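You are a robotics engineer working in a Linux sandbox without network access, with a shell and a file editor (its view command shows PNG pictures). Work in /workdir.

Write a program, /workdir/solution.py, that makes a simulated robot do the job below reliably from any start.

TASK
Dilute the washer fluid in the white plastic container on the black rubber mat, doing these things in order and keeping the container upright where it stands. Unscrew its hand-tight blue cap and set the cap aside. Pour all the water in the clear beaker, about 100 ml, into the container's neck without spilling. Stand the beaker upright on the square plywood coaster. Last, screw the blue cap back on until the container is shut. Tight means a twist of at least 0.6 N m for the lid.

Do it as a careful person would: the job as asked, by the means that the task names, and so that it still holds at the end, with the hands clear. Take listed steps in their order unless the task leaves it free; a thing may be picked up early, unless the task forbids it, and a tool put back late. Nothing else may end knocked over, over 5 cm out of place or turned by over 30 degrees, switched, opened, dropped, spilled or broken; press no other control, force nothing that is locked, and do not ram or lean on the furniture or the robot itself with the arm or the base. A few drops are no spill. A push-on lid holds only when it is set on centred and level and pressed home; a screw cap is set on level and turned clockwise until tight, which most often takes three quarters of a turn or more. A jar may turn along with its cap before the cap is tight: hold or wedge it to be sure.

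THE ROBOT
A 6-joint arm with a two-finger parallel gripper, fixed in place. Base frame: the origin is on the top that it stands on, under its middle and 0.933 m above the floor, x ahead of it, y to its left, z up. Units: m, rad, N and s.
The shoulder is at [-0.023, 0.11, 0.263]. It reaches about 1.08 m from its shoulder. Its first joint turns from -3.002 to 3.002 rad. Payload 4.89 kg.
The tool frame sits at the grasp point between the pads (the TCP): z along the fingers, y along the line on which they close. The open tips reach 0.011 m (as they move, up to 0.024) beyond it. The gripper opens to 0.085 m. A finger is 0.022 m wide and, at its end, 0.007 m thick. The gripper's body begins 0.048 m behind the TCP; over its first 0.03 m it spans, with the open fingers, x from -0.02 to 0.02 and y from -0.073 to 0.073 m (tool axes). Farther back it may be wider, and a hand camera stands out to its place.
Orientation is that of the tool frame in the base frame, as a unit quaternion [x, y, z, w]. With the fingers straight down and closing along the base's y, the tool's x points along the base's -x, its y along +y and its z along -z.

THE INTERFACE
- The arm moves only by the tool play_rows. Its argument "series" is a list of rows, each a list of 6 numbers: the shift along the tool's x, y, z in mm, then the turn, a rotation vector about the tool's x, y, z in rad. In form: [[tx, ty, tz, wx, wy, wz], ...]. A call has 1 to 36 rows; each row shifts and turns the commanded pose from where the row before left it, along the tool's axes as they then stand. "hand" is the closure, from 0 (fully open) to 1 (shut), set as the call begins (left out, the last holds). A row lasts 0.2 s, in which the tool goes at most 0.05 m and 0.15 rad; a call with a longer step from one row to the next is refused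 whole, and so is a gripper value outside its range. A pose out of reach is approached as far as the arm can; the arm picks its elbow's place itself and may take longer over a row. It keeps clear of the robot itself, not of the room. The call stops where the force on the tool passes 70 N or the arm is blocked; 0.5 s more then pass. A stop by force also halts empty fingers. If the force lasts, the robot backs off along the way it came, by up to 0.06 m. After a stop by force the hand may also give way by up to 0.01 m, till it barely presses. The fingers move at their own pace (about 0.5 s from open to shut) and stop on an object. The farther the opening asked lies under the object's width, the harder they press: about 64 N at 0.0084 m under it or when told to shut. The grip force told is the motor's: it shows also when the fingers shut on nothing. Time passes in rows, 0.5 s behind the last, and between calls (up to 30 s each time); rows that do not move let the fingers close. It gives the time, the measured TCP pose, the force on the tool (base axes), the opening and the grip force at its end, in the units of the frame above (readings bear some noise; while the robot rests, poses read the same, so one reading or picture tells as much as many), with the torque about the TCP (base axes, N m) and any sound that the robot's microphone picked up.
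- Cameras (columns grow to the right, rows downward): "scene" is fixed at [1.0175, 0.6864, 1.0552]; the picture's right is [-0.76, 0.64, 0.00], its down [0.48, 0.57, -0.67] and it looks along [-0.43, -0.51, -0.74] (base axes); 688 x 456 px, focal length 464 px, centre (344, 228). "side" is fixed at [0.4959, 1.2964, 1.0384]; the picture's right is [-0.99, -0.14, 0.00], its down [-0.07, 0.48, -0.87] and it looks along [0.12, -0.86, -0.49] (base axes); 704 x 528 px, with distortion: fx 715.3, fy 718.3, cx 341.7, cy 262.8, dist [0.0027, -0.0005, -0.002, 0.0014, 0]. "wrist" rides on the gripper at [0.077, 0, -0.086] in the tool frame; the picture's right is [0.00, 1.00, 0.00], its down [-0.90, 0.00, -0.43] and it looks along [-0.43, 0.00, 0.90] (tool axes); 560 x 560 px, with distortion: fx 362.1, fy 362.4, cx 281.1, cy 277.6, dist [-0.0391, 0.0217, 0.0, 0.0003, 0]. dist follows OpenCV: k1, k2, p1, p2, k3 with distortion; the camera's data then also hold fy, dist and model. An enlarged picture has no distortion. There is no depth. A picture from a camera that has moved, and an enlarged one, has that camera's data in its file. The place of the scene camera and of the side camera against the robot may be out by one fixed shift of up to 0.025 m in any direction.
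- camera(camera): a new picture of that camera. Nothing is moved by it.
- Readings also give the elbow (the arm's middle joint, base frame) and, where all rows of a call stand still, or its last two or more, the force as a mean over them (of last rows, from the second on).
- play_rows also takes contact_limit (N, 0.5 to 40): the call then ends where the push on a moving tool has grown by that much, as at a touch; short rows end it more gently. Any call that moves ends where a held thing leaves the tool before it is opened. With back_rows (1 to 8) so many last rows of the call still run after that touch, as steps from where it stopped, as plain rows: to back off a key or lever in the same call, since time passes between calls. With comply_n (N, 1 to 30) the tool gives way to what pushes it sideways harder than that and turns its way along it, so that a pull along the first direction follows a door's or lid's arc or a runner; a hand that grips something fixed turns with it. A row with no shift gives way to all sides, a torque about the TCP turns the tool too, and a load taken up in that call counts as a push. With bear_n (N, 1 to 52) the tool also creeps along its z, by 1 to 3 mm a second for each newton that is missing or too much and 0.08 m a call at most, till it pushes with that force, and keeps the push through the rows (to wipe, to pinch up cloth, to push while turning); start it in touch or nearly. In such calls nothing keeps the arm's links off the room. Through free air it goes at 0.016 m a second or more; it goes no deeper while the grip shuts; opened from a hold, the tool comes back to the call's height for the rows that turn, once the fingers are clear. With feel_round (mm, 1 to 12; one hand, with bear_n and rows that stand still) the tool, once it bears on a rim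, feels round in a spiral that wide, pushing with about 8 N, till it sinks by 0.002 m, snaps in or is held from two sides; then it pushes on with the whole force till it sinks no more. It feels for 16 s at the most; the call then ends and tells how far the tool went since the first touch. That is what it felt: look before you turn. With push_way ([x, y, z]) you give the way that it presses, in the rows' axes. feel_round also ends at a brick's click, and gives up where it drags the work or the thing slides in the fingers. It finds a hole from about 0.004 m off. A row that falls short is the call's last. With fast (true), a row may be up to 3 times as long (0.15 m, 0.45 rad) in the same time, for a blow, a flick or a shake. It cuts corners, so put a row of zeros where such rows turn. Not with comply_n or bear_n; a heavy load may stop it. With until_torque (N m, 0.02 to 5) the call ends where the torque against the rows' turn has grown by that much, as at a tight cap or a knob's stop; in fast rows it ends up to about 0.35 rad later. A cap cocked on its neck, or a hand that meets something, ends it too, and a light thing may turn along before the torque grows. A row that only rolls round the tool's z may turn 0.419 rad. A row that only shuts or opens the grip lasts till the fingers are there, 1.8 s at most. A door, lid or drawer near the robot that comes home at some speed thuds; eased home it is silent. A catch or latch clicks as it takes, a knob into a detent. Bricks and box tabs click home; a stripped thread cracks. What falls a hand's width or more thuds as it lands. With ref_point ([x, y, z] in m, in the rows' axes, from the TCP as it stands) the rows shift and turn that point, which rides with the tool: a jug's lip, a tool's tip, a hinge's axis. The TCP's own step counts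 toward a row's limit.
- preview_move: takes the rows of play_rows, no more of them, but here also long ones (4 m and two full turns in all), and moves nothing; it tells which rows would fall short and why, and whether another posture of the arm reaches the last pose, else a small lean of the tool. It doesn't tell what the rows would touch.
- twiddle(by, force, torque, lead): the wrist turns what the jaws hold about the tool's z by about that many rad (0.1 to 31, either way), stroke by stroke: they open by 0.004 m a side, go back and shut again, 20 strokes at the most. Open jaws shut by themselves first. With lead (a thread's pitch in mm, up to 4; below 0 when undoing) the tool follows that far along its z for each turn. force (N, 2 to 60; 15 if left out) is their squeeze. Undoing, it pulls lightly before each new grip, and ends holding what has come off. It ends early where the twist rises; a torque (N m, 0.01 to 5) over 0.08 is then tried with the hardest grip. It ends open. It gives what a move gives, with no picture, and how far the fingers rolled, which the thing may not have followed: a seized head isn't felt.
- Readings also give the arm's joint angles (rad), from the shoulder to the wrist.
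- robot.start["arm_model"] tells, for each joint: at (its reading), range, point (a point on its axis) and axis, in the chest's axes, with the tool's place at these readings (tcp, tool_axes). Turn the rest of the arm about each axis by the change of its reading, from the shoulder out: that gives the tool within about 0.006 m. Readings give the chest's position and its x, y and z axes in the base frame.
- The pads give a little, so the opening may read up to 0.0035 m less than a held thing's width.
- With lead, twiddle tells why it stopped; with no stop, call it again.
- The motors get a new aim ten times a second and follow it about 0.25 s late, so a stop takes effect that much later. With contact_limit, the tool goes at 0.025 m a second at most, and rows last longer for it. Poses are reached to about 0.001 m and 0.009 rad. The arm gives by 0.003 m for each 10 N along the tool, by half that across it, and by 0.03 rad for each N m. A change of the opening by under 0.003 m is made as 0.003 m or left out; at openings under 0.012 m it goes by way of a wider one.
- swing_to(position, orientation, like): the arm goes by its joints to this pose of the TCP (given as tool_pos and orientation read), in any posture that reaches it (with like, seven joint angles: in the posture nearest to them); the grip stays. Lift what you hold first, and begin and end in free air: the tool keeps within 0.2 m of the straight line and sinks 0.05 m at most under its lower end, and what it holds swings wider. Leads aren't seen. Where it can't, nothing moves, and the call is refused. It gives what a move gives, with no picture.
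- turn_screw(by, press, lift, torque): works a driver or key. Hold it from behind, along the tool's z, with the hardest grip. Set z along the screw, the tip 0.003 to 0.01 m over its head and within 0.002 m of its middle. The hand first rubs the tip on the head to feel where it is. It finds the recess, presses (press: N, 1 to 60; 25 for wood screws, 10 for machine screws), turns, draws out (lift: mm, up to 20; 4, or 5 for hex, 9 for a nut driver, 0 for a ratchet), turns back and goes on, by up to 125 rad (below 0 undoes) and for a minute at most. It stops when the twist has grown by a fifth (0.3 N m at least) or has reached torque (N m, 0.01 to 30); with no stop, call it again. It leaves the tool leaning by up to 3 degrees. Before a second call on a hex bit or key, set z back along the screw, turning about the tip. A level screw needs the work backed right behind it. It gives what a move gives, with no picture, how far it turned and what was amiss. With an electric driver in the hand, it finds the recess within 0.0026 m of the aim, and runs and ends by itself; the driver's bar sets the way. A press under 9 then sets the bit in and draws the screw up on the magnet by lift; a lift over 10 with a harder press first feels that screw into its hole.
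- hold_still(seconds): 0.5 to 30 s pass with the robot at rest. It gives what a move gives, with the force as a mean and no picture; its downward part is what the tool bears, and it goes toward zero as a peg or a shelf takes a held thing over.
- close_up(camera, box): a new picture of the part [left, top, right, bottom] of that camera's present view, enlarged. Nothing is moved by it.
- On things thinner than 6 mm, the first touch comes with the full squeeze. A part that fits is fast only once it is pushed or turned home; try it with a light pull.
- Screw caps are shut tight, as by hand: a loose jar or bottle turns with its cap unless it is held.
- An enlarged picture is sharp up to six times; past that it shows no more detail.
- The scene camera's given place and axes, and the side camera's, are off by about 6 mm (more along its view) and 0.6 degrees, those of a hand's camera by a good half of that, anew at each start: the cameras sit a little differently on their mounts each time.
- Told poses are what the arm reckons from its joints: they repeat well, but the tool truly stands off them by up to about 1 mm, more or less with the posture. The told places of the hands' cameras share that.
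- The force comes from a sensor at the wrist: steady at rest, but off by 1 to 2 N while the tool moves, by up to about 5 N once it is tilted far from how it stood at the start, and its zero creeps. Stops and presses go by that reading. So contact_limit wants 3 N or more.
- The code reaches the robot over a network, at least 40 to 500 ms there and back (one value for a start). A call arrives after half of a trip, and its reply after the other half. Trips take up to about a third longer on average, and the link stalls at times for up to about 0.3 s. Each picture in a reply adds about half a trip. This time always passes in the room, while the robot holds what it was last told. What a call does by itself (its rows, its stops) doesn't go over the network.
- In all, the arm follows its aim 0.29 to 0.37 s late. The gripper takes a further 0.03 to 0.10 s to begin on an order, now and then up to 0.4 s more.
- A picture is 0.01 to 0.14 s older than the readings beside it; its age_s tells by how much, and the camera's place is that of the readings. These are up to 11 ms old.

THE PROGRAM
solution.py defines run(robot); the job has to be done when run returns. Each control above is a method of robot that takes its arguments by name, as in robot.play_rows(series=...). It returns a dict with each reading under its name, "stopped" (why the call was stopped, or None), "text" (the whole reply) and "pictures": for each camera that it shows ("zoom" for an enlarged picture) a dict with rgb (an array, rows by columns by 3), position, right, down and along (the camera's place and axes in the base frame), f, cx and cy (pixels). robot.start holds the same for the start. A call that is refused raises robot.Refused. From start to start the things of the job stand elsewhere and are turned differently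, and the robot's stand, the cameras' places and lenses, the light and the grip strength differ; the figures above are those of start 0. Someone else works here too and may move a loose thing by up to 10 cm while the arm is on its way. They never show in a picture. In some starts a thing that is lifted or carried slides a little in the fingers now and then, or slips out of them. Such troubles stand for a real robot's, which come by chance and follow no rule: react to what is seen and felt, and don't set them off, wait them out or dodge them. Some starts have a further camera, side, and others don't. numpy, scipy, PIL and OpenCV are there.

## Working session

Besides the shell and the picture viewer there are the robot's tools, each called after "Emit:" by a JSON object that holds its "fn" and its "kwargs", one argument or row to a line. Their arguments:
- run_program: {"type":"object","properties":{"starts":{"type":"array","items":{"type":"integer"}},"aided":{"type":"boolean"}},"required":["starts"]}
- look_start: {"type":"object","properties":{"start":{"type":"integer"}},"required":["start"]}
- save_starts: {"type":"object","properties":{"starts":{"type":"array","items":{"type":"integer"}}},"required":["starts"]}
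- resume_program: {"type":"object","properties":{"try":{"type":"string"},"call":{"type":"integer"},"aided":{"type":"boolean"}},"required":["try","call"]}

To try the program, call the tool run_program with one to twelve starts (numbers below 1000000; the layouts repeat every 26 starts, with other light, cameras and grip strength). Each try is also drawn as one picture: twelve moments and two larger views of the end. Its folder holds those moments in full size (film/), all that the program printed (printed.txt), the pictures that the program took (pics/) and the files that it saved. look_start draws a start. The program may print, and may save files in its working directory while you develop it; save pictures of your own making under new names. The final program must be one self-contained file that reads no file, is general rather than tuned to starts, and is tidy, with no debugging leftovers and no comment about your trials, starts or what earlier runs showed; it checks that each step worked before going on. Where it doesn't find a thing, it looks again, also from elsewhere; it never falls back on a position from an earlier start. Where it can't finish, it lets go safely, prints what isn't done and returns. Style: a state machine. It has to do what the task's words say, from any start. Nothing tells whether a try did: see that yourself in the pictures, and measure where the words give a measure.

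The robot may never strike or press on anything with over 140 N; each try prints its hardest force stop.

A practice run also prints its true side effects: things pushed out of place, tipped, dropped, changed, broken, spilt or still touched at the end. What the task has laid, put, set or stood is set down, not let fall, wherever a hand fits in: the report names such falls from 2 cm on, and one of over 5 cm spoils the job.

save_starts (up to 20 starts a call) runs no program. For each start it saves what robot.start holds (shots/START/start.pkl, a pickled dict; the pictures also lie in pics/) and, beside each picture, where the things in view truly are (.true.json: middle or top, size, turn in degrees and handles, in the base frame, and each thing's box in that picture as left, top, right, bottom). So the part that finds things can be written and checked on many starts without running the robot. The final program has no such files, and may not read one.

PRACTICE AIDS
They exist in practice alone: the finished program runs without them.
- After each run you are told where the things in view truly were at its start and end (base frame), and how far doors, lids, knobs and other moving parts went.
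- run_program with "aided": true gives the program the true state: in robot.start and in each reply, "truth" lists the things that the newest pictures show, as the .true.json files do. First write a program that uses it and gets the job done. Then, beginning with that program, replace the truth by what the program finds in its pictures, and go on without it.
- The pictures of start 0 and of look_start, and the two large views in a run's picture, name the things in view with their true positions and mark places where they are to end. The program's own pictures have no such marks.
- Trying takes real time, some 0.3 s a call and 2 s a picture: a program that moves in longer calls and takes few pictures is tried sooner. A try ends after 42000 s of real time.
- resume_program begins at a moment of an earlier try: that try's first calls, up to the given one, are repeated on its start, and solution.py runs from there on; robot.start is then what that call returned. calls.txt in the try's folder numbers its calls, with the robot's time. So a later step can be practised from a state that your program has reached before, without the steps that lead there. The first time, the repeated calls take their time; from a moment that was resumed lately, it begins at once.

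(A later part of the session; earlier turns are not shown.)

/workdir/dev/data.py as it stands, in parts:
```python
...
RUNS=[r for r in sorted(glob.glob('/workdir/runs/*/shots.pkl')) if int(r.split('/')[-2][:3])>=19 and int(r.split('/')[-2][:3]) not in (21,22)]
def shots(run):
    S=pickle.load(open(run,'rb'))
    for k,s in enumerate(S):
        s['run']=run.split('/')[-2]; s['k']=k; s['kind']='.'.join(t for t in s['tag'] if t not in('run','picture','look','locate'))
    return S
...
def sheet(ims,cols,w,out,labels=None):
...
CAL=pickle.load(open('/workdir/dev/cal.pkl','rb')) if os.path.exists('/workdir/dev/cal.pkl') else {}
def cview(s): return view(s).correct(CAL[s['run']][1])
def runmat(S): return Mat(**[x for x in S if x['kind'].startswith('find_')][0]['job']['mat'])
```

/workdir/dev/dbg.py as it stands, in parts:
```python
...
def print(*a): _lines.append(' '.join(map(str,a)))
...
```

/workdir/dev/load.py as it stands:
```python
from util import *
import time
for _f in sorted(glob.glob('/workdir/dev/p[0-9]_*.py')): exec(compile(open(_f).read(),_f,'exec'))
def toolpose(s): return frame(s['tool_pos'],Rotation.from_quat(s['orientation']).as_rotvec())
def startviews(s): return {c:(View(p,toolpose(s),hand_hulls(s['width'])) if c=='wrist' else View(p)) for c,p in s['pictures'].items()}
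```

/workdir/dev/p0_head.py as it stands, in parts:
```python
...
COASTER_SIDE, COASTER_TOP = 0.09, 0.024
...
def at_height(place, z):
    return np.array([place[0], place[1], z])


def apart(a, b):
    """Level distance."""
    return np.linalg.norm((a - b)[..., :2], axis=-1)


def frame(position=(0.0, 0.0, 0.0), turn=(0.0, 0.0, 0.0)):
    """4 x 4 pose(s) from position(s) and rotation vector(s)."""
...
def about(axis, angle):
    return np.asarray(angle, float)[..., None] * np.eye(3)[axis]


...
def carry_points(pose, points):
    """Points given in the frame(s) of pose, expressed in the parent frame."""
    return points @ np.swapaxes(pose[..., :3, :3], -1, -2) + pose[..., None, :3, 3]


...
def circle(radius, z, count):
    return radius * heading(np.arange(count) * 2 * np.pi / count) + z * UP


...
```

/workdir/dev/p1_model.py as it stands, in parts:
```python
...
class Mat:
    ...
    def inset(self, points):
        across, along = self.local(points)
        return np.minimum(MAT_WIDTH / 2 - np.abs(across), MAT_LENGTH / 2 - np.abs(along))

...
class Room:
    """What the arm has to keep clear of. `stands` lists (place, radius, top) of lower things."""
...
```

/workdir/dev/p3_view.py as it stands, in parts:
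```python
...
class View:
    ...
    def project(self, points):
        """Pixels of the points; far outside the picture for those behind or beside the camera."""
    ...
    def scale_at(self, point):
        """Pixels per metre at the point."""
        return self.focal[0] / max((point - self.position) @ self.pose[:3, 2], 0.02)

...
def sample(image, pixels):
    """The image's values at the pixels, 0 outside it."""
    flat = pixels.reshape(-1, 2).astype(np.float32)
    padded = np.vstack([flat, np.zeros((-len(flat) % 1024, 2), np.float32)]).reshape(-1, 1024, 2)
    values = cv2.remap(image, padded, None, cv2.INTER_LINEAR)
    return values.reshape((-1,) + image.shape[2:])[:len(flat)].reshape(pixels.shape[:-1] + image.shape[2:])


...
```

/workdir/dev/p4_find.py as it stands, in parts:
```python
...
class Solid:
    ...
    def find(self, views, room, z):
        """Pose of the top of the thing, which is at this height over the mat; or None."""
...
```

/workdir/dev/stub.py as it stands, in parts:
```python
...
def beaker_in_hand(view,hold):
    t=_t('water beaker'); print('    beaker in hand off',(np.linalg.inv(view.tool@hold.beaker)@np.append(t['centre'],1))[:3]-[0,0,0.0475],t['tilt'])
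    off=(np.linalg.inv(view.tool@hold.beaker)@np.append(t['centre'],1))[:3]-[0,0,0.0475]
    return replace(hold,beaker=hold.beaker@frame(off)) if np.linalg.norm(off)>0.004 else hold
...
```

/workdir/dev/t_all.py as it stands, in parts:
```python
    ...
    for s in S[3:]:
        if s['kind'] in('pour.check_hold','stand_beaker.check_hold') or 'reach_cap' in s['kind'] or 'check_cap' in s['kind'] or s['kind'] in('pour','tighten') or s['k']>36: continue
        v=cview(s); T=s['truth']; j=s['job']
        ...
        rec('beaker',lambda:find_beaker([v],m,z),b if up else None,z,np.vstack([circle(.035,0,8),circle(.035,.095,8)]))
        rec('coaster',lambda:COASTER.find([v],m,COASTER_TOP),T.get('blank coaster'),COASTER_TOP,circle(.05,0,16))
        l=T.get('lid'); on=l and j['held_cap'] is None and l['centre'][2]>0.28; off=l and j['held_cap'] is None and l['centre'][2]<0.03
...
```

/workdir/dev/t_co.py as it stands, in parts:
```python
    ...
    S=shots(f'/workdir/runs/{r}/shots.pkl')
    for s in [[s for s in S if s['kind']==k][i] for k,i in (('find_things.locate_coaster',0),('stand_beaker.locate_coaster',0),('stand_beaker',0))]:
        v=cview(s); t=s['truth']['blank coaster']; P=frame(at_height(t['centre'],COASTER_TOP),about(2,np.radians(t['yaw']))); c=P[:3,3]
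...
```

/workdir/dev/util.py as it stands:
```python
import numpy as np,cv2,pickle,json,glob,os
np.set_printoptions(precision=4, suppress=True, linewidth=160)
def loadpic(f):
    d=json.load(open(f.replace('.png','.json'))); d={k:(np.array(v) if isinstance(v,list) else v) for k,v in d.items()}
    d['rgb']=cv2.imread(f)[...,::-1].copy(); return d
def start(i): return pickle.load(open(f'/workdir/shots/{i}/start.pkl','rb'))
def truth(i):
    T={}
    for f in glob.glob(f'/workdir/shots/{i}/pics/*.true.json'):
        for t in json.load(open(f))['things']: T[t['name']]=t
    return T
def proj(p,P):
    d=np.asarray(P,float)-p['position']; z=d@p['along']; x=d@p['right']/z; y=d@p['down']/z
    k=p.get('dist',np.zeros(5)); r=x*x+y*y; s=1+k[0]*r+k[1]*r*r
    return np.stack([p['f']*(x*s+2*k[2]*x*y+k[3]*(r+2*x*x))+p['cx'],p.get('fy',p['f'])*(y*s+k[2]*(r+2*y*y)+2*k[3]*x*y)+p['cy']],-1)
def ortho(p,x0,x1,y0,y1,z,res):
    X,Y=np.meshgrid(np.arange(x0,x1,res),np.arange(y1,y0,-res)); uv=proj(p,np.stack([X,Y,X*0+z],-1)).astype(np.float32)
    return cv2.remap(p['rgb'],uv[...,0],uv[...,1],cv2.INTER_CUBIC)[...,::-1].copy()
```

```bash
cd /workdir && grep -h -o "stopped[^|]*" runs/02*/log.txt | sed 's/row [0-9]*/row N/' | sort | uniq -c | sort -rn; echo; for r in runs/023*; do echo == $r; grep -E "^[A-Z_]+: |give up|MOVED|JUG|Error" $r/log.txt | cut -c1-200; done; grep -h -i "sound\|heard\|thud" runs/02*/log.txt | cut -c1-320 | head
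```

```text
     43 stopped in row N: the force on the tool changed by as much as was asked; the commanded pose now lies on the row's line, as far along as the tool got
     10 stopped in row N: the torque grew by the amount asked; the commanded pose is now the measured one
      7 stopped in row N: the held thing left the tool; the commanded pose is now the measured one
      3 stopped in row N: the force on the tool passed its limit at 70 N (the readings are from after the stop); the commanded pose is now the measured one
      2 stopped in row N: the held thing left the tool; the commanded pose is now the measured one)
      2 stopped in row N: the force on the tool passed its limit at 70 N (the readings are from after the stop); the commanded pose is now the measured one)
      2 stopped in row N: it sank and bears again, or is held from two sides; the commanded pose is now the measured one
      1 stopped in row N: the force on the tool passed its limit at 92 N (the readings are from after the stop); the commanded pose is now the measured one)
      1 stopped in row N: the force on the tool passed its limit at 92 N (the readings are from after the stop); the commanded pose is now the measured one
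      1 stopped in row N: the force on the tool passed its limit at 77 N (the readings are from after the stop); the commanded pose is now the measured one)
      1 stopped in row N: the force on the tool passed its limit at 77 N (the readings are from after the stop); the commanded pose is now the measured one
      1 stopped in row N: the force on the tool passed its limit at 76 N (the readings are from after the stop); the commanded pose is now the measured one)
      1 stopped in row N: the force on the tool passed its limit at 76 N (the readings are from after the stop); the commanded pose is now the measured one

== runs/023_start11
== runs/023_start12
== runs/023_start13
== runs/023_start14
== runs/023_start15
TAKE_BEAKER: the beaker has slid in the fingers
PARK_BEAKER: the arm did not arrive (stopped in row 30: the held thing left the tool; the commanded pose is now the measured one)
    MOVED water beaker [0.549, -0.356, 0.034] -> [0.542, -0.357, 0.034] 9.0 8.0
    MOVED water beaker [0.542, -0.357, 0.034] -> [0.544, -0.36, 0.033] 8.0 -1.0
TAKE_BEAKER: the beaker is not between the fingers
    MOVED water beaker [0.545, -0.36, 0.033] -> [0.544, -0.357, 0.034] -1.0 -1.0
    MOVED water beaker [0.544, -0.357, 0.034] -> [0.547, -0.361, 0.033] -1.0 -4.0
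TAKE_BEAKER: the beaker is not between the fingers
    MOVED water beaker [0.547, -0.361, 0.033] -> [0.543, -0.36, 0.034] -4.0 -5.0
    MOVED water beaker [0.543, -0.36, 0.034] -> [0.536, -0.36, 0.034] -5.0 -5.0
    MOVED water beaker [0.536, -0.36, 0.034] -> [0.536, -0.364, 0.033] -5.0 -24.0
TAKE_BEAKER: the beaker is not between the fingers
    MOVED water beaker [0.537, -0.366, 0.034] -> [0.542, -0.371, 0.033] -26.0 -3.0
TAKE_BEAKER: the beaker is not between the fingers
    MOVED water beaker [0.542, -0.371, 0.033] -> [0.541, -0.368, 0.033] -3.0 -3.0
    MOVED water beaker [0.541, -0.368, 0.033] -> [0.543, -0.371, 0.034] -3.0 -18.0
TAKE_BEAKER: the beaker is not between the fingers
    MOVED water beaker [0.543, -0.371, 0.034] -> [0.53, -0.367, 0.034] -18.0 -19.0
    MOVED water beaker [0.53, -0.367, 0.034] -> [0.531, -0.37, 0.033] -19.0 -5.0
TAKE_BEAKER: the beaker is not between the fingers
    MOVED water beaker [0.531, -0.371, 0.033] -> [0.527, -0.367, 0.034] -5.0 -6.0
    MOVED water beaker [0.527, -0.367, 0.034] -> [0.53, -0.372, 0.033] -6.0 23.0
TAKE_BEAKER: the beaker is not between the fingers
give up
== runs/023_start16
== runs/023_start17
== runs/023_start4
== runs/023_start5
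    JUG TURNED -10.0 -11.0
== runs/023_start6
== runs/023_start8
== runs/023_start9
SET_CAP_ON: nothing bears what was to be set down
    JUG TURNED -84.0 -91.0
SET_CAP_ASIDE: the arm did not arrive (stopped in row 6: the force on the tool passed its limit at 70 N (the readings are from after the stop); the commanded pose is now the measured one)
    JUG TURNED -91.0 -92.0
    JUG TURNED -92.0 -109.0
    MOVED lid [0.284, -0.526, 0.308] -> [0.264, -0.578, 0.308] -18.0 -27.0
SET_CAP_ASIDE: the arm did not arrive (stopped in row 5: the force on the tool passed its limit at 70 N (the readings are from after the stop); the commanded pose is now the measured one)
    JUG TURNED -109.0 -111.0
    MOVED washer fluid container [0.298, -0.534, 0.181] -> [0.301, -0.577, 0.18] -111.0 -148.0
    JUG TURNED -111.0 -148.0
SET_CAP_ASIDE: the arm did not arrive (stopped in row 5: the force on the tool passed its limit at 76 N (the readings are from after the stop); the commanded pose is now the measured one)
    JUG TURNED -148.0 -146.0
    MOVED washer fluid container [0.3, -0.576, 0.18] -> [0.279, -0.588, 0.18] -146.0 -133.0
    JUG TURNED -146.0 -133.0
SET_CAP_ASIDE: the arm did not arrive (stopped in row 5: the force on the tool passed its limit at 92 N (the readings are from after the stop); the commanded pose is now the measured one)
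    JUG TURNED -133.0 -137.0
    JUG TURNED -137.0 -135.0
SET_CAP_ASIDE: the arm did not arrive (stopped in row 5: the force on the tool passed its limit at 77 N (the readings are from after the stop); the commanded pose is now the measured one)
    JUG TURNED -135.0 -136.0
    JUG TURNED -136.0 -131.0
SET_CAP_ASIDE: the arm did not arrive (stopped in row 5: the held thing left the tool; the commanded pose is now the measured one)
    JUG TURNED -131.0 -78.0
    JUG TURNED -78.0 -175.0
    JUG TURNED -175.0 -180.0
    JUG TURNED -180.0 179.0
IndexError: index 0 is out of bounds for axis 0 with size 0
```

```bash
cd /workdir && grep -n -A75 "^SET_CAP_ON" runs/023_start9/log.txt | cut -c1-260 | head -90
```

```text
83:SET_CAP_ON
84-  #129 play_rows t=247 [0.3097, -0.4597, 0.4308] F [1.9, 0.7, -0.9] M [0.01, 0.18, 0.12] w 0.0467 g 69.6 
85-  #132 play_rows t=251 [0.2989, -0.4583, 0.3587] F [0.8, 0.9, 0.9] M [-0.13, 0.11, 0.01] w 0.0467 g 69.8 
86-    cap in hand [-0.0004  0.0004  0.0147] 0
87-  #136 play_rows{'contact_limit': 4} t=258 [0.2979, -0.458, 0.3091] F [0.3, 0.8, -0.1] M [-0.12, 0.04, -0.01] w 0.0467 g 69.4 stopped in row 21: the force on the tool changed by as much as was asked; the commanded pose now lies on the row's line, as far alo
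88-  #137 play_rows t=259 [0.298, -0.4581, 0.3091] F [-1.8, 4.4, 2.6] M [-0.13, -0.05, 0.0] w 0.0467 g 69.2 
89-  #139 play_rows{'contact_limit': 4} t=262 [0.298, -0.458, 0.3091] F [0.6, 0.8, 0.0] M [-0.15, -0.06, 0.01] w 0.0467 g 69.4 stopped in row 4: the force on the tool changed by as much as was asked; the commanded pose now lies on the row's line, as far along 
90-  #140 play_rows t=263 [0.298, -0.458, 0.3091] F [0.4, 1.1, 2.5] M [-0.13, 0.01, 0.0] w 0.0467 g 69.5 
91-  #142 play_rows{'contact_limit': 4} t=265 [0.298, -0.458, 0.3091] F [0.7, 0.3, 0.1] M [-0.14, -0.01, 0.0] w 0.0467 g 69.3 stopped in row 3: the force on the tool changed by as much as was asked; the commanded pose now lies on the row's line, as far along a
92-  #143 play_rows t=267 [0.298, -0.458, 0.3091] F [0.5, 1.2, 2.3] M [-0.15, 0.0, 0.0] w 0.0467 g 69.2 
93-  #145 play_rows{'contact_limit': 4} t=269 [0.298, -0.458, 0.3091] F [0.5, 0.3, 0.1] M [-0.13, 0.05, -0.01] w 0.0467 g 69.4 stopped in row 3: the force on the tool changed by as much as was asked; the commanded pose now lies on the row's line, as far along 
94-  #146 play_rows t=271 [0.298, -0.4581, 0.3091] F [0.4, 1.1, 2.3] M [-0.13, -0.01, -0.02] w 0.0467 g 69.5 
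95:SET_CAP_ON: nothing bears what was to be set down
96-RECOVER
97-  #148 hold_still{'seconds': 1.0} t=273 [0.298, -0.4581, 0.3091] F [0.4, 1.0, 2.1] M [-0.13, -0.01, -0.02] w 0.0467 g 69.6 mean force: [0.28, 0.98, 2.29]
98-SET_CAP_ASIDE
99-    JUG TURNED -84.0 -91.0
100-  #149 play_rows t=276 [0.2828, -0.5284, 0.3152] F [5.3, 9.4, 0.7] M [0.05, 0.02, 0.0] w 0.0504 g 68.8 stops so far: 1, the hardest at 70 N | stopped in row 6: the force on the tool passed its limit at 70 N (the readings are from after the stop); the comma
101-SET_CAP_ASIDE: the arm did not arrive (stopped in row 6: the force on the tool passed its limit at 70 N (the readings are from after the stop); the commanded pose is now the measured one)
102-RECOVER
103-    JUG TURNED -91.0 -92.0
104-  #150 hold_still{'seconds': 1.0} t=278 [0.2843, -0.526, 0.3153] F [5.7, 8.8, 2.0] M [0.14, 0.04, 0.0] w 0.0504 g 68.7 mean force: [5.55, 9.18, 1.8] | stops so far: 1, the hardest at 70 N
105-SET_CAP_ASIDE
106-    JUG TURNED -92.0 -109.0
107-    MOVED lid [0.284, -0.526, 0.308] -> [0.264, -0.578, 0.308] -18.0 -27.0
108-  #151 play_rows t=280 [0.2648, -0.5792, 0.3188] F [5.3, 0.7, 11.5] M [-0.04, -0.22, -0.06] w 0.0513 g 65.6 stops so far: 2, the hardest at 70 N | stopped in row 5: the force on the tool passed its limit at 70 N (the readings are from after the stop); the 
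109-SET_CAP_ASIDE: the arm did not arrive (stopped in row 5: the force on the tool passed its limit at 70 N (the readings are from after the stop); the commanded pose is now the measured one)
110-RECOVER
111-    JUG TURNED -109.0 -111.0
112-  #152 hold_still{'seconds': 1.0} t=281 [0.2662, -0.5782, 0.319] F [7.1, 3.4, 7.1] M [0.07, -0.14, -0.09] w 0.0513 g 70.0 mean force: [7.13, 3.71, 7.22] | stops so far: 2, the hardest at 70 N
113-SET_CAP_ASIDE
114-    MOVED washer fluid container [0.298, -0.534, 0.181] -> [0.301, -0.577, 0.18] -111.0 -148.0
115-    JUG TURNED -111.0 -148.0
116-  #153 play_rows t=283 [0.2461, -0.6166, 0.315] F [1.1, 4.4, 3.4] M [-0.04, 0.0, -0.05] w 0.0515 g 70.1 stops so far: 3, the hardest at 76 N | stopped in row 5: the force on the tool passed its limit at 76 N (the readings are from after the stop); the comm
117-SET_CAP_ASIDE: the arm did not arrive (stopped in row 5: the force on the tool passed its limit at 76 N (the readings are from after the stop); the commanded pose is now the measured one)
118-RECOVER
119-    JUG TURNED -148.0 -146.0
120-  #154 hold_still{'seconds': 1.0} t=284 [0.246, -0.6155, 0.3145] F [3.3, 3.5, 7.0] M [-0.06, -0.12, -0.05] w 0.0515 g 70.1 mean force: [3.38, 3.59, 6.8] | stops so far: 3, the hardest at 76 N
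121-SET_CAP_ASIDE
122-    MOVED washer fluid container [0.3, -0.576, 0.18] -> [0.279, -0.588, 0.18] -146.0 -133.0
123-    JUG TURNED -146.0 -133.0
124-  #155 play_rows t=286 [0.2219, -0.6461, 0.3079] F [3.5, -2.7, 9.4] M [-0.03, 0.13, 0.06] w 0.0515 g 70.5 stops so far: 4, the hardest at 92 N | stopped in row 5: the force on the tool passed its limit at 92 N (the readings are from after the stop); the co
125-SET_CAP_ASIDE: the arm did not arrive (stopped in row 5: the force on the tool passed its limit at 92 N (the readings are from after the stop); the commanded pose is now the measured one)
126-RECOVER
127-    JUG TURNED -133.0 -137.0
128-  #156 hold_still{'seconds': 1.0} t=287 [0.2211, -0.6448, 0.3074] F [1.2, 1.4, 6.5] M [0.07, 0.2, 0.07] w 0.0515 g 70.5 mean force: [0.88, 1.99, 6.53] | stops so far: 4, the hardest at 92 N
129-SET_CAP_ASIDE
130-    JUG TURNED -137.0 -135.0
131-  #157 play_rows t=289 [0.197, -0.6695, 0.2957] F [0.2, 1.2, 5.3] M [0.4, -0.09, 0.09] w 0.0513 g 70.9 stops so far: 5, the hardest at 92 N | stopped in row 5: the force on the tool passed its limit at 77 N (the readings are from after the stop); the comma
132-SET_CAP_ASIDE: the arm did not arrive (stopped in row 5: the force on the tool passed its limit at 77 N (the readings are from after the stop); the commanded pose is now the measured one)
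133-RECOVER
134-    JUG TURNED -135.0 -136.0
135-  #158 hold_still{'seconds': 1.0} t=290 [0.1962, -0.6691, 0.2964] F [-0.6, -0.7, 7.5] M [0.28, -0.15, -0.01] w 0.0513 g 69.8 mean force: [-0.17, 0.11, 6.75] | stops so far: 5, the hardest at 92 N
136-SET_CAP_ASIDE
137-    JUG TURNED -136.0 -131.0
138-  #159 play_rows t=292 [0.1586, -0.7164, 0.2763] F [-8.9, -7.8, 9.5] M [-0.64, 0.26, -0.28] w 0.032 g 70.9 stops so far: 5, the hardest at 92 N | stopped in row 5: the held thing left the tool; the commanded pose is now the measured one
139-SET_CAP_ASIDE: the arm did not arrive (stopped in row 5: the held thing left the tool; the commanded pose is now the measured one)
140-RECOVER
141-  #160 hold_still{'seconds': 1.0} t=294 [0.1587, -0.7167, 0.2764] F [-9.4, -8.5, 8.8] M [-0.86, 0.17, -0.53] w 0.0308 g 70.9 mean force: [-9.26, -8.25, 9.28] | stops so far: 5, the hardest at 92 N
142-    JUG TURNED -131.0 -78.0
143-  #161 play_rows{'hand': 0.0} t=296 [0.1574, -0.7182, 0.2759] F [1.4, 0.5, -0.2] M [-0.06, 0.21, 0.0] w 0.0851 g 0.1 mean force: [0.26, -0.45, -0.79] | out of reach, approached as far as the arm can: row 1 (row 1: the arm can't take that pose from this pos
144-    JUG TURNED -78.0 -175.0
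145-  #162 play_rows{'contact_limit': 10} t=300 [0.1569, -0.7172, 0.3458] F [0.6, 0.2, -0.8] M [-0.03, 0.09, 0.0] w 0.0851 g 0.1 stops so far: 5, the hardest at 92 N
146-  #163 play_rows{'hand': 0.0} t=301 [0.1569, -0.7172, 0.3456] F [0.9, 0.3, -0.5] M [-0.04, 0.13, 0.0] w 0.0851 g 0.1 mean force: [0.8, 0.13, -0.53] | stops so far: 5, the hardest at 92 N
147-FETCH_CAP
148-  #164 play_rows t=304 [0.2682, -0.7191, 0.2184] F [1.3, 0.6, 0.1] M [-0.09, 0.17, 0.0] w 0.0851 g 0.0 stops so far: 5, the hardest at 92 N
149-    JUG TURNED -175.0 -180.0
150-  #167 play_rows t=308 [-0.0138, -0.7602, 0.2203] F [1.1, 1.1, -0.1] M [-0.17, 0.16, 0.0] w 0.0851 g 0.0 stops so far: 5, the hardest at 92 N
151-    JUG TURNED -180.0 179.0
152-Traceback (most recent call last):
153-  File "solution.py", line 1388, in run
154-    try: job.run()
155-         ~~~~~~~^^
156-  File "solution.py", line 1036, in run
157-    state = getattr(self, state.name.lower())()
158-  File "solution.py", line 1281, in fetch_cap
159-    pose = self.cap_poses(top)[0]
160-           ~~~~~~~~~~~~~~~~~~~^^^
161-IndexError: index 0 is out of bounds for axis 0 with size 0
162-
```

```bash
cd /workdir && for r in runs/019* runs/02*; do n=$(grep -c "left the tool" $r/log.txt 2>/dev/null); echo "== $r $n"; grep -E "beaker in hand|cap in hand" $r/log.txt | cut -c1-90 | awk '{printf "%s;", $0} END {print ""}' | sed 's/    beaker in hand off/B/g; s/    cap in hand/C/g; s/  */ /g' | cut -c1-700; done
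```

```text
== runs/019_start0 

== runs/020_start0 

== runs/020_start1 

== runs/020_start10 

== runs/020_start13 

== runs/020_start2 

== runs/020_start3 

== runs/021_start13 

== runs/022_start13 

== runs/023_start11 0
C [-0.0007 -0.0002 0.0143] 0;B [ 0.0013 0.0009 -0.0008] 0;B [ 0.001 0.0009 -0.0004] 0;B [ 0.0015 0.0005 -0.0008] 0;C [-0.0008 -0.0001 0.0151] 0;C [-0.0002 -0.0002 0.0144] 0;
== runs/023_start12 0
C [-0.0017 -0.0006 0.0148] 0;B [ 0.0001 0.0004 -0.0006] 0;B [0.0002 0.0008 0.0002] 1;B [ 0.0014 0.0003 -0.0005] 2;C [ 0.0005 -0.0002 0.014 ] 0;C [ 0.0011 -0.0006 0.0138] 0;
== runs/023_start13 0
C [0.0005 0.0003 0.0142] 0;B [ 0.0009 -0.0011 0.0001] 0;B [ 0.0011 -0.0018 -0.001 ] 3;B [-0.0023 -0.0007 -0.0037] 6;C [ 0.0006 -0.0006 0.0135] 0;C [-0.0001 -0.0004 0.0136] 0;
== runs/023_start14 0
C [ 0.0004 -0.0001 0.0138] 1;B [ 0.0008 -0.0006 -0.0007] 0;B [ 0.0011 -0.0012 -0.0004] 0;B [ 0.0003 -0.0007 0.0002] 0;C [ 0.0002 -0.0003 0.0148] 0;C [0. 0.0002 0.0153] 0;
== runs/023_start15 6
C [ 0.0009 -0.0001 0.0151] 0;B [ 0.0099 -0.0007 -0.0368] 1;
== runs/023_start16 0
C [-0.0008 0.0002 0.0145] 0;B [ 0.0013 0.0002 -0.0032] 0;B [ 0.0011 -0.0003 -0.0059] 0;B [-0.0013 -0.0014 -0.0012] 1;C [ 0.0004 -0.0006 0.0137] 0;C [0.001 0. 0.007] 0;
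== runs/023_start17 0
C [ 0.0002 -0. 0.0147] 0;B [ 0.0003 0.0004 -0.0009] 0;B [-0.0005 -0.0008 -0.001 ] 1;B [ 0.001 -0.0005 -0.0023] 3;C [0.0002 0.0002 0.0146] 0;C [0.0002 0. 0.0149] 1;
== runs/023_start4 0
C [ 0.001 -0.0002 0.0149] 0;B [ 0.0003 0.0004 -0.0002] 0;B [ 0.0007 -0. 0. ] 0;B [ 0.0007 -0.0005 -0.0004] 0;C [0.0007 0.0004 0.0143] 0;C [0.0003 0.0005 0.0145] 0;
== runs/023_start5 0
C [0.0013 0.0004 0.0143] 1;B [ 0.0004 -0.0011 0.0005] 0;B [-0.0003 -0.0013 0.0001] 0;B [-0.0001 -0.0006 0.0001] 0;C [-0.0009 0.0005 0.0141] 0;C [-0.0026 0.0002 0.014 ] 0;
== runs/023_start6 0
C [-0.0007 0.0001 0.0132] 0;B [ 0.0015 -0.002 0. ] 0;B [ 0.0018 -0.002 0. ] 0;B [ 0.0017 -0.002 -0.0005] 1;C [ 0.0013 -0.0004 0.0144] 0;C [0.0015 0.0002 0.0129] 1;
== runs/023_start8 1
C [0.0002 0.0001 0.0148] 1;B [ 0.0021 0.0008 -0.0014] 0;B [ 0.0022 0.0017 -0.0018] 1;B [ 0.0011 0.0013 -0.0058] 5;C [-0.0005 -0.0003 0.0153] 0;C [-0.0005 0.0004 0.0094] 0;
== runs/023_start9 2
C [-0.0007 -0.0001 0.0143] 0;B [-0. -0.0006 -0.0016] 0;B [-0.0003 -0.0006 -0.0018] 0;B [ 0.0005 -0.0006 -0.0016] 0;C [-0.0004 -0. 0.0147] 0;C [-0.0004 0.0004 0.0147] 0;grep: runs/019_start0/log.txt: No such file or directory
grep: runs/020_start0/log.txt: No such file or directory
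grep: runs/020_start1/log.txt: No such file or directory
grep: runs/020_start10/log.txt: No such file or directory
grep: runs/020_start13/log.txt: No such file or directory
grep: runs/020_start2/log.txt: No such file or directory
grep: runs/020_start3/log.txt: No such file or directory
grep: runs/021_start13/log.txt: No such file or directory
grep: runs/022_start13/log.txt: No such file or directory
```

```bash
cd /workdir && for r in runs/020_start13 runs/023_start15 runs/020_start2 runs/020_start3 runs/020_start1 runs/023_start13; do echo == $r; grep -B7 -A7 "left the tool" $r/log.txt | cut -c1-210 | head -40; done
```

```text
== runs/020_start13
== runs/023_start15
  #83 play_rows{'hand': 1.0} t=180 [0.5465, -0.4903, 0.0837] F [0.2, 1.3, 1.0] M [0.0, -0.05, 0.04] w 0.068 g 60.4 mean force: [0.14, 0.75, 1.31]
  #84 play_rows t=182 [0.5469, -0.4903, 0.1331] F [-0.7, 0.5, -1.4] M [-0.07, -0.06, 0.07] w 0.0685 g 60.8 
    beaker in hand off [ 0.0099 -0.0007 -0.0368] 1
TAKE_BEAKER: the beaker has slid in the fingers
RECOVER
  #87 hold_still{'seconds': 1.0} t=185 [0.5468, -0.4904, 0.1332] F [-0.7, -0.2, -1.4] M [0.0, -0.08, 0.0] w 0.0685 g 60.3 mean force: [-0.89, 0.01, -1.67]
PARK_BEAKER
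  #88 play_rows t=193 [0.5596, -0.4119, 0.1782] F [0.0, -1.3, -1.3] M [0.09, -0.17, -0.03] w 0.0 g 37.7 stopped in row 30: the held thing left the tool; the commanded pose is now the measured one
PARK_BEAKER: the arm did not arrive (stopped in row 30: the held thing left the tool; the commanded pose is now the measured one)
RECOVER
    MOVED water beaker [0.549, -0.356, 0.034] -> [0.542, -0.357, 0.034] 9.0 8.0
  #89 hold_still{'seconds': 1.0} t=194 [0.5596, -0.4119, 0.178] F [0.0, -1.1, -1.0] M [0.09, -0.16, -0.05] w 0.0 g 48.2 mean force: [-0.24, -1.18, -1.27]
  #90 play_rows{'contact_limit': 10} t=198 [0.5596, -0.4117, 0.2534] F [0.1, -1.4, -1.4] M [0.09, -0.17, -0.05] w 0.0 g 48.9 
  #91 play_rows{'hand': 0.0} t=200 [0.5596, -0.4117, 0.2532] F [-0.4, -1.5, -1.7] M [0.09, -0.23, 0.01] w 0.0848 g 0.0 mean force: [-0.09, -1.44, -1.66]
TAKE_BEAKER
  #92 play_rows t=202 [0.5649, -0.388, 0.2321] F [-0.4, -0.5, -0.2] M [0.1, -0.11, -0.03] w 0.0848 g 0.0 
--
  #101 play_rows{'contact_limit': 5} t=219 [0.5424, -0.3576, 0.0785] F [1.1, 1.1, 0.9] M [-0.18, 0.14, 0.08] w 0.0848 g 0.1 
    MOVED water beaker [0.542, -0.357, 0.034] -> [0.544, -0.36, 0.033] 8.0 -1.0
  #104 play_rows{'hand': 1.0} t=222 [0.5434, -0.3615, 0.0947] F [-1.1, 0.7, 39.6] M [-0.15, 0.11, 0.08] w 0.0 g 50.6 mean force: [0.41, 2.09, 23.59]
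TAKE_BEAKER: the beaker is not between the fingers
RECOVER
  #105 hold_still{'seconds': 1.0} t=224 [0.5434, -0.3615, 0.0947] F [-1.3, 1.0, 39.5] M [-0.19, 0.08, 0.06] w 0.0 g 50.6 mean force: [-1.23, 1.09, 39.6]
    MOVED water beaker [0.545, -0.36, 0.033] -> [0.544, -0.357, 0.034] -1.0 -1.0
  #106 play_rows{'contact_limit': 10} t=226 [0.5417, -0.3578, 0.1039] F [0.5, 0.8, 0.2] M [-0.1, 0.08, 0.06] w 0.0 g 43.9 stopped in row 5: the held thing left the tool; the commanded pose is now the measured o
  #107 play_rows{'hand': 0.0} t=227 [0.5416, -0.3579, 0.1039] F [0.7, 0.6, 0.1] M [-0.07, 0.1, 0.07] w 0.0853 g 0.1 mean force: [0.61, 0.81, 0.09]
TAKE_BEAKER
  #108 play_rows t=229 [0.5313, -0.3757, 0.2343] F [0.8, 1.2, 0.3] M [-0.19, 0.11, 0.08] w 0.0853 g 0.1 
hold pitch 70.00000000000001 spout -69.57206129843127
  #111 play_rows t=233 [0.5338, -0.3819, 0.1487] F [1.0, 1.2, 0.8] M [-0.19, 0.15, 0.05] w 0.0853 g 0.0 
  #114 play_rows{'contact_limit': 5} t=238 [0.5436, -0.3578, 0.0785] F [0.8, 1.4, 0.6] M [-0.22, 0.11, 0.07] w 0.0853 g 0.2 
    MOVED water beaker [0.544, -0.357, 0.034] -> [0.547, -0.361, 0.033] -1.0 -4.0
  #117 play_rows{'hand': 1.0} t=242 [0.5439, -0.3599, 0.0937] F [-2.9, 4.9, 37.5] M [-0.16, 0.28, -0.05] w 0.0063 g 7.7 mean force: [0.77, 3.59, 24.84]
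TAKE_BEAKER: the beaker is not between the fingers
RECOVER
  #118 hold_still{'seconds': 1.0} t=243 [0.544, -0.36, 0.0936] F [-2.2, 4.1, 37.5] M [-0.12, 0.26, 0.07] w 0.0063 g 7.9 mean force: [-2.66, 4.3, 37.56]
    MOVED water beaker [0.547, -0.361, 0.033] -> [0.543, -0.36, 0.034] -4.0 -5.0
  #119 play_rows{'contact_limit': 10} t=245 [0.5434, -0.3576, 0.1037] F [0.8, 1.3, 0.2] M [-0.17, 0.1, 0.04] w 0.0 g 37.1 stopped in row 5: the held thing left the tool; the commanded pose is now the measured o
    MOVED water beaker [0.543, -0.36, 0.034] -> [0.536, -0.36, 0.034] -5.0 -5.0
  #120 play_rows{'hand': 0.0} t=247 [0.5434, -0.3576, 0.1038] F [0.6, 1.2, 0.2] M [-0.15, 0.07, 0.03] w 0.0853 g 0.0 mean force: [0.67, 1.06, 0.33]
== runs/020_start2
== runs/020_start3
== runs/020_start1
== runs/023_start13grep: runs/020_start13/log.txt: No such file or directory
grep: runs/020_start2/log.txt: No such file or directory
grep: runs/020_start3/log.txt: No such file or directory
grep: runs/020_start1/log.txt: No such file or directory
```

```bash
cd /workdir && for r in runs/019* runs/020* runs/021* runs/022*; do echo "== $r $(wc -l < $r/printed.txt)"; grep -E "beaker in hand|cap in hand" $r/printed.txt | cut -c1-90 | awk '{printf "%s;", $0} END {print ""}' | sed 's/    beaker in hand off/B/g; s/    cap in hand/C/g; s/  */ /g' | cut -c1-700;  grep -B5 -A5 "left the tool" $r/printed.txt | cut -c1-210 | head -34; done; grep -B8 -A12 "left the tool" runs/023_start8/log.txt | cut -c1-220
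```

```text
== runs/019_start0 80
C [-0.001 0.0002 0.0145] 0;C [-0.0009 -0.0001 0.0144] 1;B [ 0.0016 -0.0014 -0.0013] 0;
  #65 play_rows{'contact_limit': 5} t=153 [0.8811, 0.2265, 0.082] F [-1.6, 0.2, 0.8] M [-0.01, -0.11, 0.13] w 0.0853 g 0.1 
  #68 play_rows{'hand': 1.0} t=156 [0.8812, 0.227, 0.0827] F [0.7, 1.1, 3.4] M [0.04, -0.07, 0.12] w 0.0705 g 63.0 mean force: [-0.06, 0.59, 2.49]
  #69 play_rows t=159 [0.8806, 0.2263, 0.1319] F [-1.2, -0.4, -1.7] M [0.04, -0.09, 0.1] w 0.0705 g 63.2 
    beaker in hand off [ 0.0016 -0.0014 -0.0013] 0
POUR
  #72 play_rows t=163 [0.8148, 0.2138, 0.2159] F [-0.5, 0.4, -0.2] M [-0.08, 0.0, 0.06] w 0.0 g 45.2 stopped in row 8: the held thing left the tool; the commanded pose is now the measured one
Traceback (most recent call last):
  File "solution.py", line 1240, in run
    try: job.run()
         ~~~~~~~^^
  File "solution.py", line 993, in run
--
  File "solution.py", line 800, in route
    self.move(self.arm.chain(path)[0], **options)
    ~~~~~~~~~^^^^^^^^^^^^^^^^^^^^^^^^^^^^^^^^^^^^
  File "solution.py", line 794, in move
    raise Trouble(f"the arm did not arrive ({self.reading['stopped'] or 'it fell short'})")
<run_path>.Trouble: the arm did not arrive (stopped in row 8: the held thing left the tool; the commanded pose is now the measured one)

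== runs/020_start0 121
C [-0.0001 0.0001 0.015 ] 0;C [-0.0005 0.0004 0.015 ] 0;B [-0.0088 -0.0018 -0.0352] 0;B [-0.009 -0.0017 -0.0356] 0;B [-0.0083 -0.0015 -0.0356] 47;B [-0.0126 -0.0025 -0.0353] 5;B [-0.013 -0.0021 -0.0351] 5;B [-0.0125 -0.0017 -0.0349] 5;B [-0.0131 -0.0019 -0.0353] 5;B [-0.0128 -0.0017 -0.0353] 5;B [-0.0142 -0.0024 -0.036 ] 2;B [-0.0137 -0.0016 -0.0361] 2;B [-0.0134 -0.0022 -0.0354] 2;
== runs/020_start1 101
C [0.0009 0. 0.014 ] 2;C [0.001 0.0003 0.0141] 1;B [-0.0005 -0.0004 -0.001 ] 0;B [-0.0005 -0.0009 -0.0003] 0;B [-0.001 -0.0009 -0.0005] 48;B [-0.001 -0.001 -0.0007] 0;C [-0.0006 -0.0003 0.014 ] 0;C [-0.0002 -0.0003 0.0142] 0;
== runs/020_start10 104
C [0.0012 0.0001 0.0144] 1;C [0.0028 0.0007 0.0149] 1;B [ 0.0004 -0.0003 -0.0007] 1;B [-0.0004 -0. 0.0003] 0;B [-0.0002 -0.0001 -0.0005] 46;B [-0.0019 0.0008 -0.0027] 3;C [ 0.0006 -0.0004 0.0133] 0;C [0.0008 0.0004 0.0131] 0;
== runs/020_start13 123
C [ 0.0019 -0. 0.0157] 1;C [ 0.0014 -0.0001 0.0148] 1;B [ 0.0006 -0.0011 -0.0005] 0;B [ 0.0022 -0.0017 -0.0013] 2;B [ 0.0014 -0.0019 -0.0016] 46;B [ 0.0016 -0.0012 -0.0015] 2;C [ 0.0012 -0.0006 0.0144] 0;C [ 0.0007 -0.0006 0.009 ] 0;
  #110 play_rows t=254 [0.6375, 0.0829, 0.2202] F [0.2, 1.2, -0.5] M [-0.19, 0.04, -0.06] w 0.0852 g 0.1 
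  #113 play_rows t=257 [0.7066, 0.0006, 0.0908] F [0.1, 1.0, 0.2] M [-0.15, 0.01, -0.02] w 0.0852 g 0.1 
  #116 play_rows{'contact_limit': 6} t=262 [0.7061, 0.001, 0.0405] F [0.2, 0.5, 0.5] M [-0.09, 0.03, 0.01] w 0.0852 g 0.0 
  #117 play_rows{'hand': 1.0} t=264 [0.7061, 0.001, 0.0408] F [0.4, 0.5, 0.5] M [-0.06, 0.06, -0.03] w 0.0472 g 75.6 mean force: [0.23, 0.35, 0.99]
    MOVED lid [0.707, 0.001, 0.027] -> [0.695, 0.016, 0.027] -31.0 -20.0
  #118 play_rows t=266 [0.7061, 0.0009, 0.0908] F [0.3, 0.7, 0.0] M [-0.08, 0.06, -0.02] w 0.0 g 29.1 stopped in row 9: the held thing left the tool; the commanded pose is now the measured one
FETCH_CAP: the arm did not arrive (stopped in row 9: the held thing left the tool; the commanded pose is now the measured one)
RECOVER
  #119 hold_still{'seconds': 1.0} t=268 [0.7061, 0.0009, 0.0906] F [0.0, 0.7, 0.0] M [-0.09, 0.02, -0.02] w 0.0 g 55.2 mean force: [0.16, 0.62, 0.0]
  #120 play_rows{'contact_limit': 10} t=272 [0.706, 0.0007, 0.1656] F [0.4, 0.1, 0.0] M [0.0, 0.04, -0.02] w 0.0 g 55.1 
  #121 play_rows{'hand': 0.0} t=273 [0.706, 0.0007, 0.1656] F [0.4, 0.2, -0.1] M [-0.02, 0.04, -0.02] w 0.0852 g 0.1 mean force: [0.3, 0.11, -0.1]
FETCH_CAP
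== runs/020_start2 100
C [-0. -0.0002 0.0152] 0;C [-0.0004 -0.0003 0.0146] 0;B [ 0.0009 -0.0005 -0.0002] 0;B [ 0.0005 -0.0001 0.0004] 0;B [ 0.0001 0.0002 -0.0001] 47;B [ 0.0006 -0.0001 -0.0002] 0;C [ 0.0009 -0.0003 0.0138] 0;C [ 0.0006 -0.0001 0.014 ] 0;
== runs/020_start3 101
C [-0.0005 0. 0.0138] 1;C [-0. -0.0003 0.011 ] 1;B [ 0.0008 -0.0006 -0.0012] 0;B [ 0.0006 -0.0002 -0.0004] 1;B [ 0.0007 -0.0005 -0.0009] 48;B [-0.0006 0.0001 -0.0006] 1;C [-0.0005 -0.0003 0.0138] 0;C [-0. 0.0002 0.0134] 0;
== runs/021_start13 22

== runs/022_start13 22

  #58 play_rows t=133 [0.5346, -0.0269, 0.3105] F [0.0, 0.1, 0.1] M [-0.01, 0.01, -0.02] w 0.0468 g 74.3 mean force: [0.02, 0.05, 0.02]
  #59 play_rows t=134 [0.5345, -0.0271, 0.3124] F [0.0, 0.0, -0.1] M [0.01, 0.01, -0.02] w 0.0468 g 74.2 mean force: [0.01, 0.03, -0.1]
  #60 play_rows t=136 [0.5345, -0.0269, 0.3135] F [0.0, -0.2, -0.2] M [0.03, 0.01, -0.01] w 0.0468 g 74.6 mean force: [-0.12, -0.15, -0.23]
  #61 play_rows t=137 [0.5344, -0.027, 0.3154] F [-0.1, -0.2, -0.3] M [0.03, 0.0, -0.02] w 0.0468 g 74.6 mean force: [-0.05, -0.04, -0.31]
  #62 play_rows t=140 [0.5345, -0.0266, 0.3652] F [0.0, 0.1, -0.2] M [0.0, 0.0, 0.0] w 0.0468 g 74.5 
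SET_CAP_ASIDE
  #63 play_rows t=144 [0.588, -0.349, 0.0916] F [0.1, 0.1, 0.1] M [0.0, 0.02, 0.01] w 0.0468 g 74.6 
    cap in hand [0.0002 0.0001 0.0148] 1
  #67 play_rows{'contact_limit': 4} t=148 [0.588, -0.3492, 0.0814] F [0.2, 0.0, 0.1] M [-0.01, 0.03, 0.01] w 0.0 g 41.9 stopped in row 6: the held thing left the tool; the commanded pose is now the measured one
  #68 play_rows t=150 [0.5879, -0.3495, 0.0804] F [0.0, -0.2, 0.3] M [0.03, 0.0, 0.0] w 0.0 g 58.1 
  #70 play_rows{'contact_limit': 4} t=153 [0.5881, -0.3497, 0.0622] F [-0.2, 0.1, 1.2] M [-0.01, -0.05, 0.01] w 0.0 g 64.6 stopped in row 10: the force on the tool changed by as much as was asked; the commanded pose now 
  #71 play_rows t=155 [0.5881, -0.3497, 0.0622] F [-0.7, 0.3, 2.9] M [0.01, -0.03, 0.02] w 0.0 g 64.5 
above 0.021200000000000004
  #73 play_rows{'hand': 0.0} t=158 [0.5881, -0.3494, 0.061] F [0.0, 0.0, -0.2] M [0.01, 0.0, -0.02] w 0.0852 g 0.0 mean force: [-0.19, 0.06, 0.92]
  #74 play_rows t=160 [0.5872, -0.3488, 0.0903] F [-0.1, -0.2, -0.5] M [0.04, -0.01, -0.01] w 0.0852 g 0.2 
TAKE_BEAKER
  #77 play_rows t=168 [0.9022, 0.1712, 0.2161] F [1.1, -0.5, -0.2] M [0.08, 0.09, 0.12] w 0.0852 g 0.1 
hold pitch 49.999999999999986 spout -142.35339797237862
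  #80 play_rows t=176 [0.9656, 0.307, 0.1419] F [0.5, -1.0, 1.0] M [0.1, 0.12, 0.1] w 0.0852 g 0.1 
  #83 play_rows{'contact_limit': 5} t=181 [1.0108, 0.2902, 0.0848] F [0.8, -0.4, 0.8] M [0.04, 0.16, 0.03] w 0.0852 g 0.1 
  #86 play_rows{'hand': 1.0} t=184 [1.0105, 0.2902, 0.0851] F [0.3, -1.6, 3.5] M [0.06, 0.08, 0.02] w 0.0693 g 74.4 mean force: [-0.02, -1.1, 2.3]
```

```bash
cd /workdir/dev && cat > t_co2.py <<'EOF'
from data import *
import load,sys
ims=[];labs=[];errs=[]
for r in RUNS[1:][int(sys.argv[1])::2]:
    S=shots(r); m=Room(runmat(S),CAL[S[0]['run']][0])
    for s in S:
        if s['kind'] not in('find_things.locate_coaster','stand_beaker.locate_coaster','stand_beaker') : continue
        if s['kind']=='stand_beaker' and s['job']['hold'] is None: continue
        v=cview(s); t=s['truth']['blank coaster']; c=at_height(t['centre'],COASTER_TOP)
        t0=time.time(); P=COASTER.find([v],m,COASTER_TOP); dt=time.time()-t0
        vis=sample(v.usable,v.project(c+circle(.05,0,16))).mean()
        e=None if P is None else apart(P[:3,3],c)*1000
        print(s['run'],'%-28s'%s['kind'],'%.2f'%load.DBG,'vis %.2f'%vis,None if e is None else '%.1f'%e,'inset %.3f'%m.mat.inset(c),'%.1fs'%dt,flush=True)
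        if e is None or e>3.5:
            h=int(v.scale_at(c)*0.09); p=v.project(c)
            im=cv2.getRectSubPix(v.rgb,(2*h,2*h),tuple(map(float,p))); im=cv2.resize(im,(400,400),interpolation=cv2.INTER_CUBIC)
            T=frame(c,about(2,np.radians(t['yaw'])))
            for Q,col in ((T,(0,255,0)),(P,(255,0,0))):
                if Q is None: continue
                for q in (v.project(carry_points(Q,COASTER.edge))-p+h)*200/h: cv2.circle(im,tuple(np.round(q).astype(int).tolist()),1,col,-1)
            ims.append(im); labs.append(s['run'][4:]+' '+s['kind'][:20]+' %s'%(e and round(e)))
if ims: sheet(ims,4,400,f'/tmp/co{sys.argv[1]}.png',labs)
EOF
export OMP_NUM_THREADS=1; (python t_co2.py 0 > /tmp/o0 2>&1 & python t_co2.py 1 > /tmp/o1 2>&1; wait); cat /tmp/o0 /tmp/o1
```

```text
020_start0 find_things.locate_coaster   0.95 vis 1.00 1.9 inset 0.179 1.2s
020_start0 stand_beaker.locate_coaster  0.74 vis 1.00 1.9 inset 0.179 1.3s
020_start0 stand_beaker                 0.78 vis 0.66 2.6 inset 0.179 0.7s
020_start0 stand_beaker.locate_coaster  0.74 vis 1.00 2.0 inset 0.179 0.7s
020_start0 stand_beaker                 0.77 vis 0.69 2.4 inset 0.179 0.6s
020_start0 stand_beaker.locate_coaster  0.75 vis 1.00 1.8 inset 0.179 0.6s
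020_start0 stand_beaker                 0.78 vis 0.68 2.3 inset 0.179 0.6s
020_start0 stand_beaker.locate_coaster  0.75 vis 1.00 1.6 inset 0.179 0.6s
020_start0 stand_beaker                 0.79 vis 0.69 1.3 inset 0.179 0.7s
020_start0 stand_beaker.locate_coaster  0.76 vis 1.00 0.9 inset 0.178 0.7s
020_start0 stand_beaker                 0.78 vis 0.69 2.5 inset 0.178 0.6s
020_start0 stand_beaker.locate_coaster  0.76 vis 1.00 1.2 inset 0.178 0.7s
020_start0 stand_beaker                 0.77 vis 0.69 2.3 inset 0.178 0.6s
020_start0 stand_beaker.locate_coaster  0.77 vis 1.00 1.1 inset 0.178 0.7s
020_start0 stand_beaker                 0.78 vis 0.69 1.9 inset 0.178 0.6s
020_start0 stand_beaker.locate_coaster  0.77 vis 1.00 1.1 inset 0.178 0.7s
020_start0 stand_beaker                 0.77 vis 0.69 2.2 inset 0.178 0.7s
020_start10 find_things.locate_coaster   0.71 vis 1.00 4.4 inset 0.040 0.9s
020_start10 stand_beaker.locate_coaster  0.68 vis 1.00 8.2 inset 0.040 0.4s
020_start10 stand_beaker                 0.40 vis 0.44 None inset 0.040 0.3s
020_start2 find_things.locate_coaster   0.95 vis 1.00 1.5 inset 0.063 0.8s
020_start2 stand_beaker.locate_coaster  0.92 vis 1.00 1.1 inset 0.063 0.7s
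020_start2 stand_beaker                 0.83 vis 0.62 1.5 inset 0.063 0.6s
023_start11 find_things.locate_coaster   0.85 vis 1.00 1.4 inset 0.043 0.5s
023_start11 stand_beaker.locate_coaster  0.82 vis 1.00 1.8 inset 0.043 0.4s
023_start11 stand_beaker                 0.66 vis 0.52 1.5 inset 0.043 0.4s
023_start13 find_things.locate_coaster   0.84 vis 1.00 0.9 inset 0.055 0.9s
023_start13 stand_beaker.locate_coaster  0.77 vis 1.00 0.3 inset 0.055 0.5s
023_start13 stand_beaker                 0.56 vis 0.44 0.5 inset 0.055 0.4s
023_start15 find_things.locate_coaster   0.95 vis 1.00 0.7 inset 0.135 1.3s
023_start17 find_things.locate_coaster   0.95 vis 1.00 2.1 inset 0.114 0.9s
023_start17 stand_beaker.locate_coaster  0.89 vis 1.00 1.7 inset 0.114 0.6s
023_start17 stand_beaker                 0.65 vis 0.50 2.1 inset 0.114 0.4s
023_start5 find_things.locate_coaster   0.98 vis 1.00 3.3 inset 0.113 0.9s
023_start5 stand_beaker.locate_coaster  0.93 vis 1.00 2.0 inset 0.113 0.5s
023_start5 stand_beaker                 0.74 vis 0.56 2.0 inset 0.113 0.4s
023_start8 find_things.locate_coaster   0.91 vis 1.00 2.2 inset 0.151 0.7s
023_start8 stand_beaker.locate_coaster  0.86 vis 1.00 2.1 inset 0.151 0.7s
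023_start8 stand_beaker                 0.60 vis 0.50 1.8 inset 0.151 0.6s
020_start1 find_things.locate_coaster   0.86 vis 1.00 1.8 inset 0.051 1.0s
020_start1 stand_beaker.locate_coaster  0.74 vis 1.00 3.5 inset 0.051 1.1s
020_start1 stand_beaker                 0.46 vis 0.47 1.9 inset 0.051 0.4s
020_start13 find_things.locate_coaster   0.84 vis 1.00 0.7 inset 0.058 0.9s
020_start13 stand_beaker.locate_coaster  0.76 vis 1.00 0.6 inset 0.058 0.3s
020_start13 stand_beaker                 0.57 vis 0.44 0.8 inset 0.058 0.3s
020_start3 find_things.locate_coaster   0.97 vis 1.00 1.0 inset 0.161 1.2s
020_start3 stand_beaker.locate_coaster  0.89 vis 1.00 0.7 inset 0.161 0.9s
020_start3 stand_beaker                 0.87 vis 0.62 3.2 inset 0.161 0.8s
023_start12 find_things.locate_coaster   0.94 vis 1.00 1.4 inset 0.120 0.6s
023_start12 stand_beaker.locate_coaster  0.92 vis 1.00 1.0 inset 0.120 0.6s
023_start12 stand_beaker                 0.66 vis 0.56 1.5 inset 0.120 0.5s
023_start14 find_things.locate_coaster   0.93 vis 1.00 2.1 inset 0.247 1.6s
023_start14 stand_beaker.locate_coaster  0.85 vis 1.00 2.6 inset 0.247 1.2s
023_start14 stand_beaker                 0.54 vis 0.44 1.8 inset 0.247 0.8s
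023_start16 find_things.locate_coaster   0.94 vis 1.00 1.4 inset 0.159 1.0s
023_start16 stand_beaker.locate_coaster  0.96 vis 1.00 1.3 inset 0.159 0.8s
023_start16 stand_beaker                 0.84 vis 0.62 1.1 inset 0.159 1.2s
023_start4 find_things.locate_coaster   0.95 vis 1.00 2.3 inset 0.191 1.3s
023_start4 stand_beaker.locate_coaster  0.90 vis 1.00 2.2 inset 0.191 0.8s
023_start4 stand_beaker                 0.72 vis 0.56 1.9 inset 0.191 0.5s
023_start6 find_things.locate_coaster   0.93 vis 1.00 1.5 inset 0.092 0.8s
023_start6 stand_beaker.locate_coaster  0.88 vis 1.00 2.4 inset 0.092 0.5s
023_start6 stand_beaker                 0.67 vis 0.38 1.8 inset 0.092 0.6s
023_start9 find_things.locate_coaster   0.93 vis 1.00 2.0 inset 0.235 1.5s
023_start9 stand_beaker.locate_coaster  0.88 vis 1.00 1.6 inset 0.235 0.8s
023_start9 stand_beaker                 0.56 vis 0.44 1.4 inset 0.235 0.7s
```

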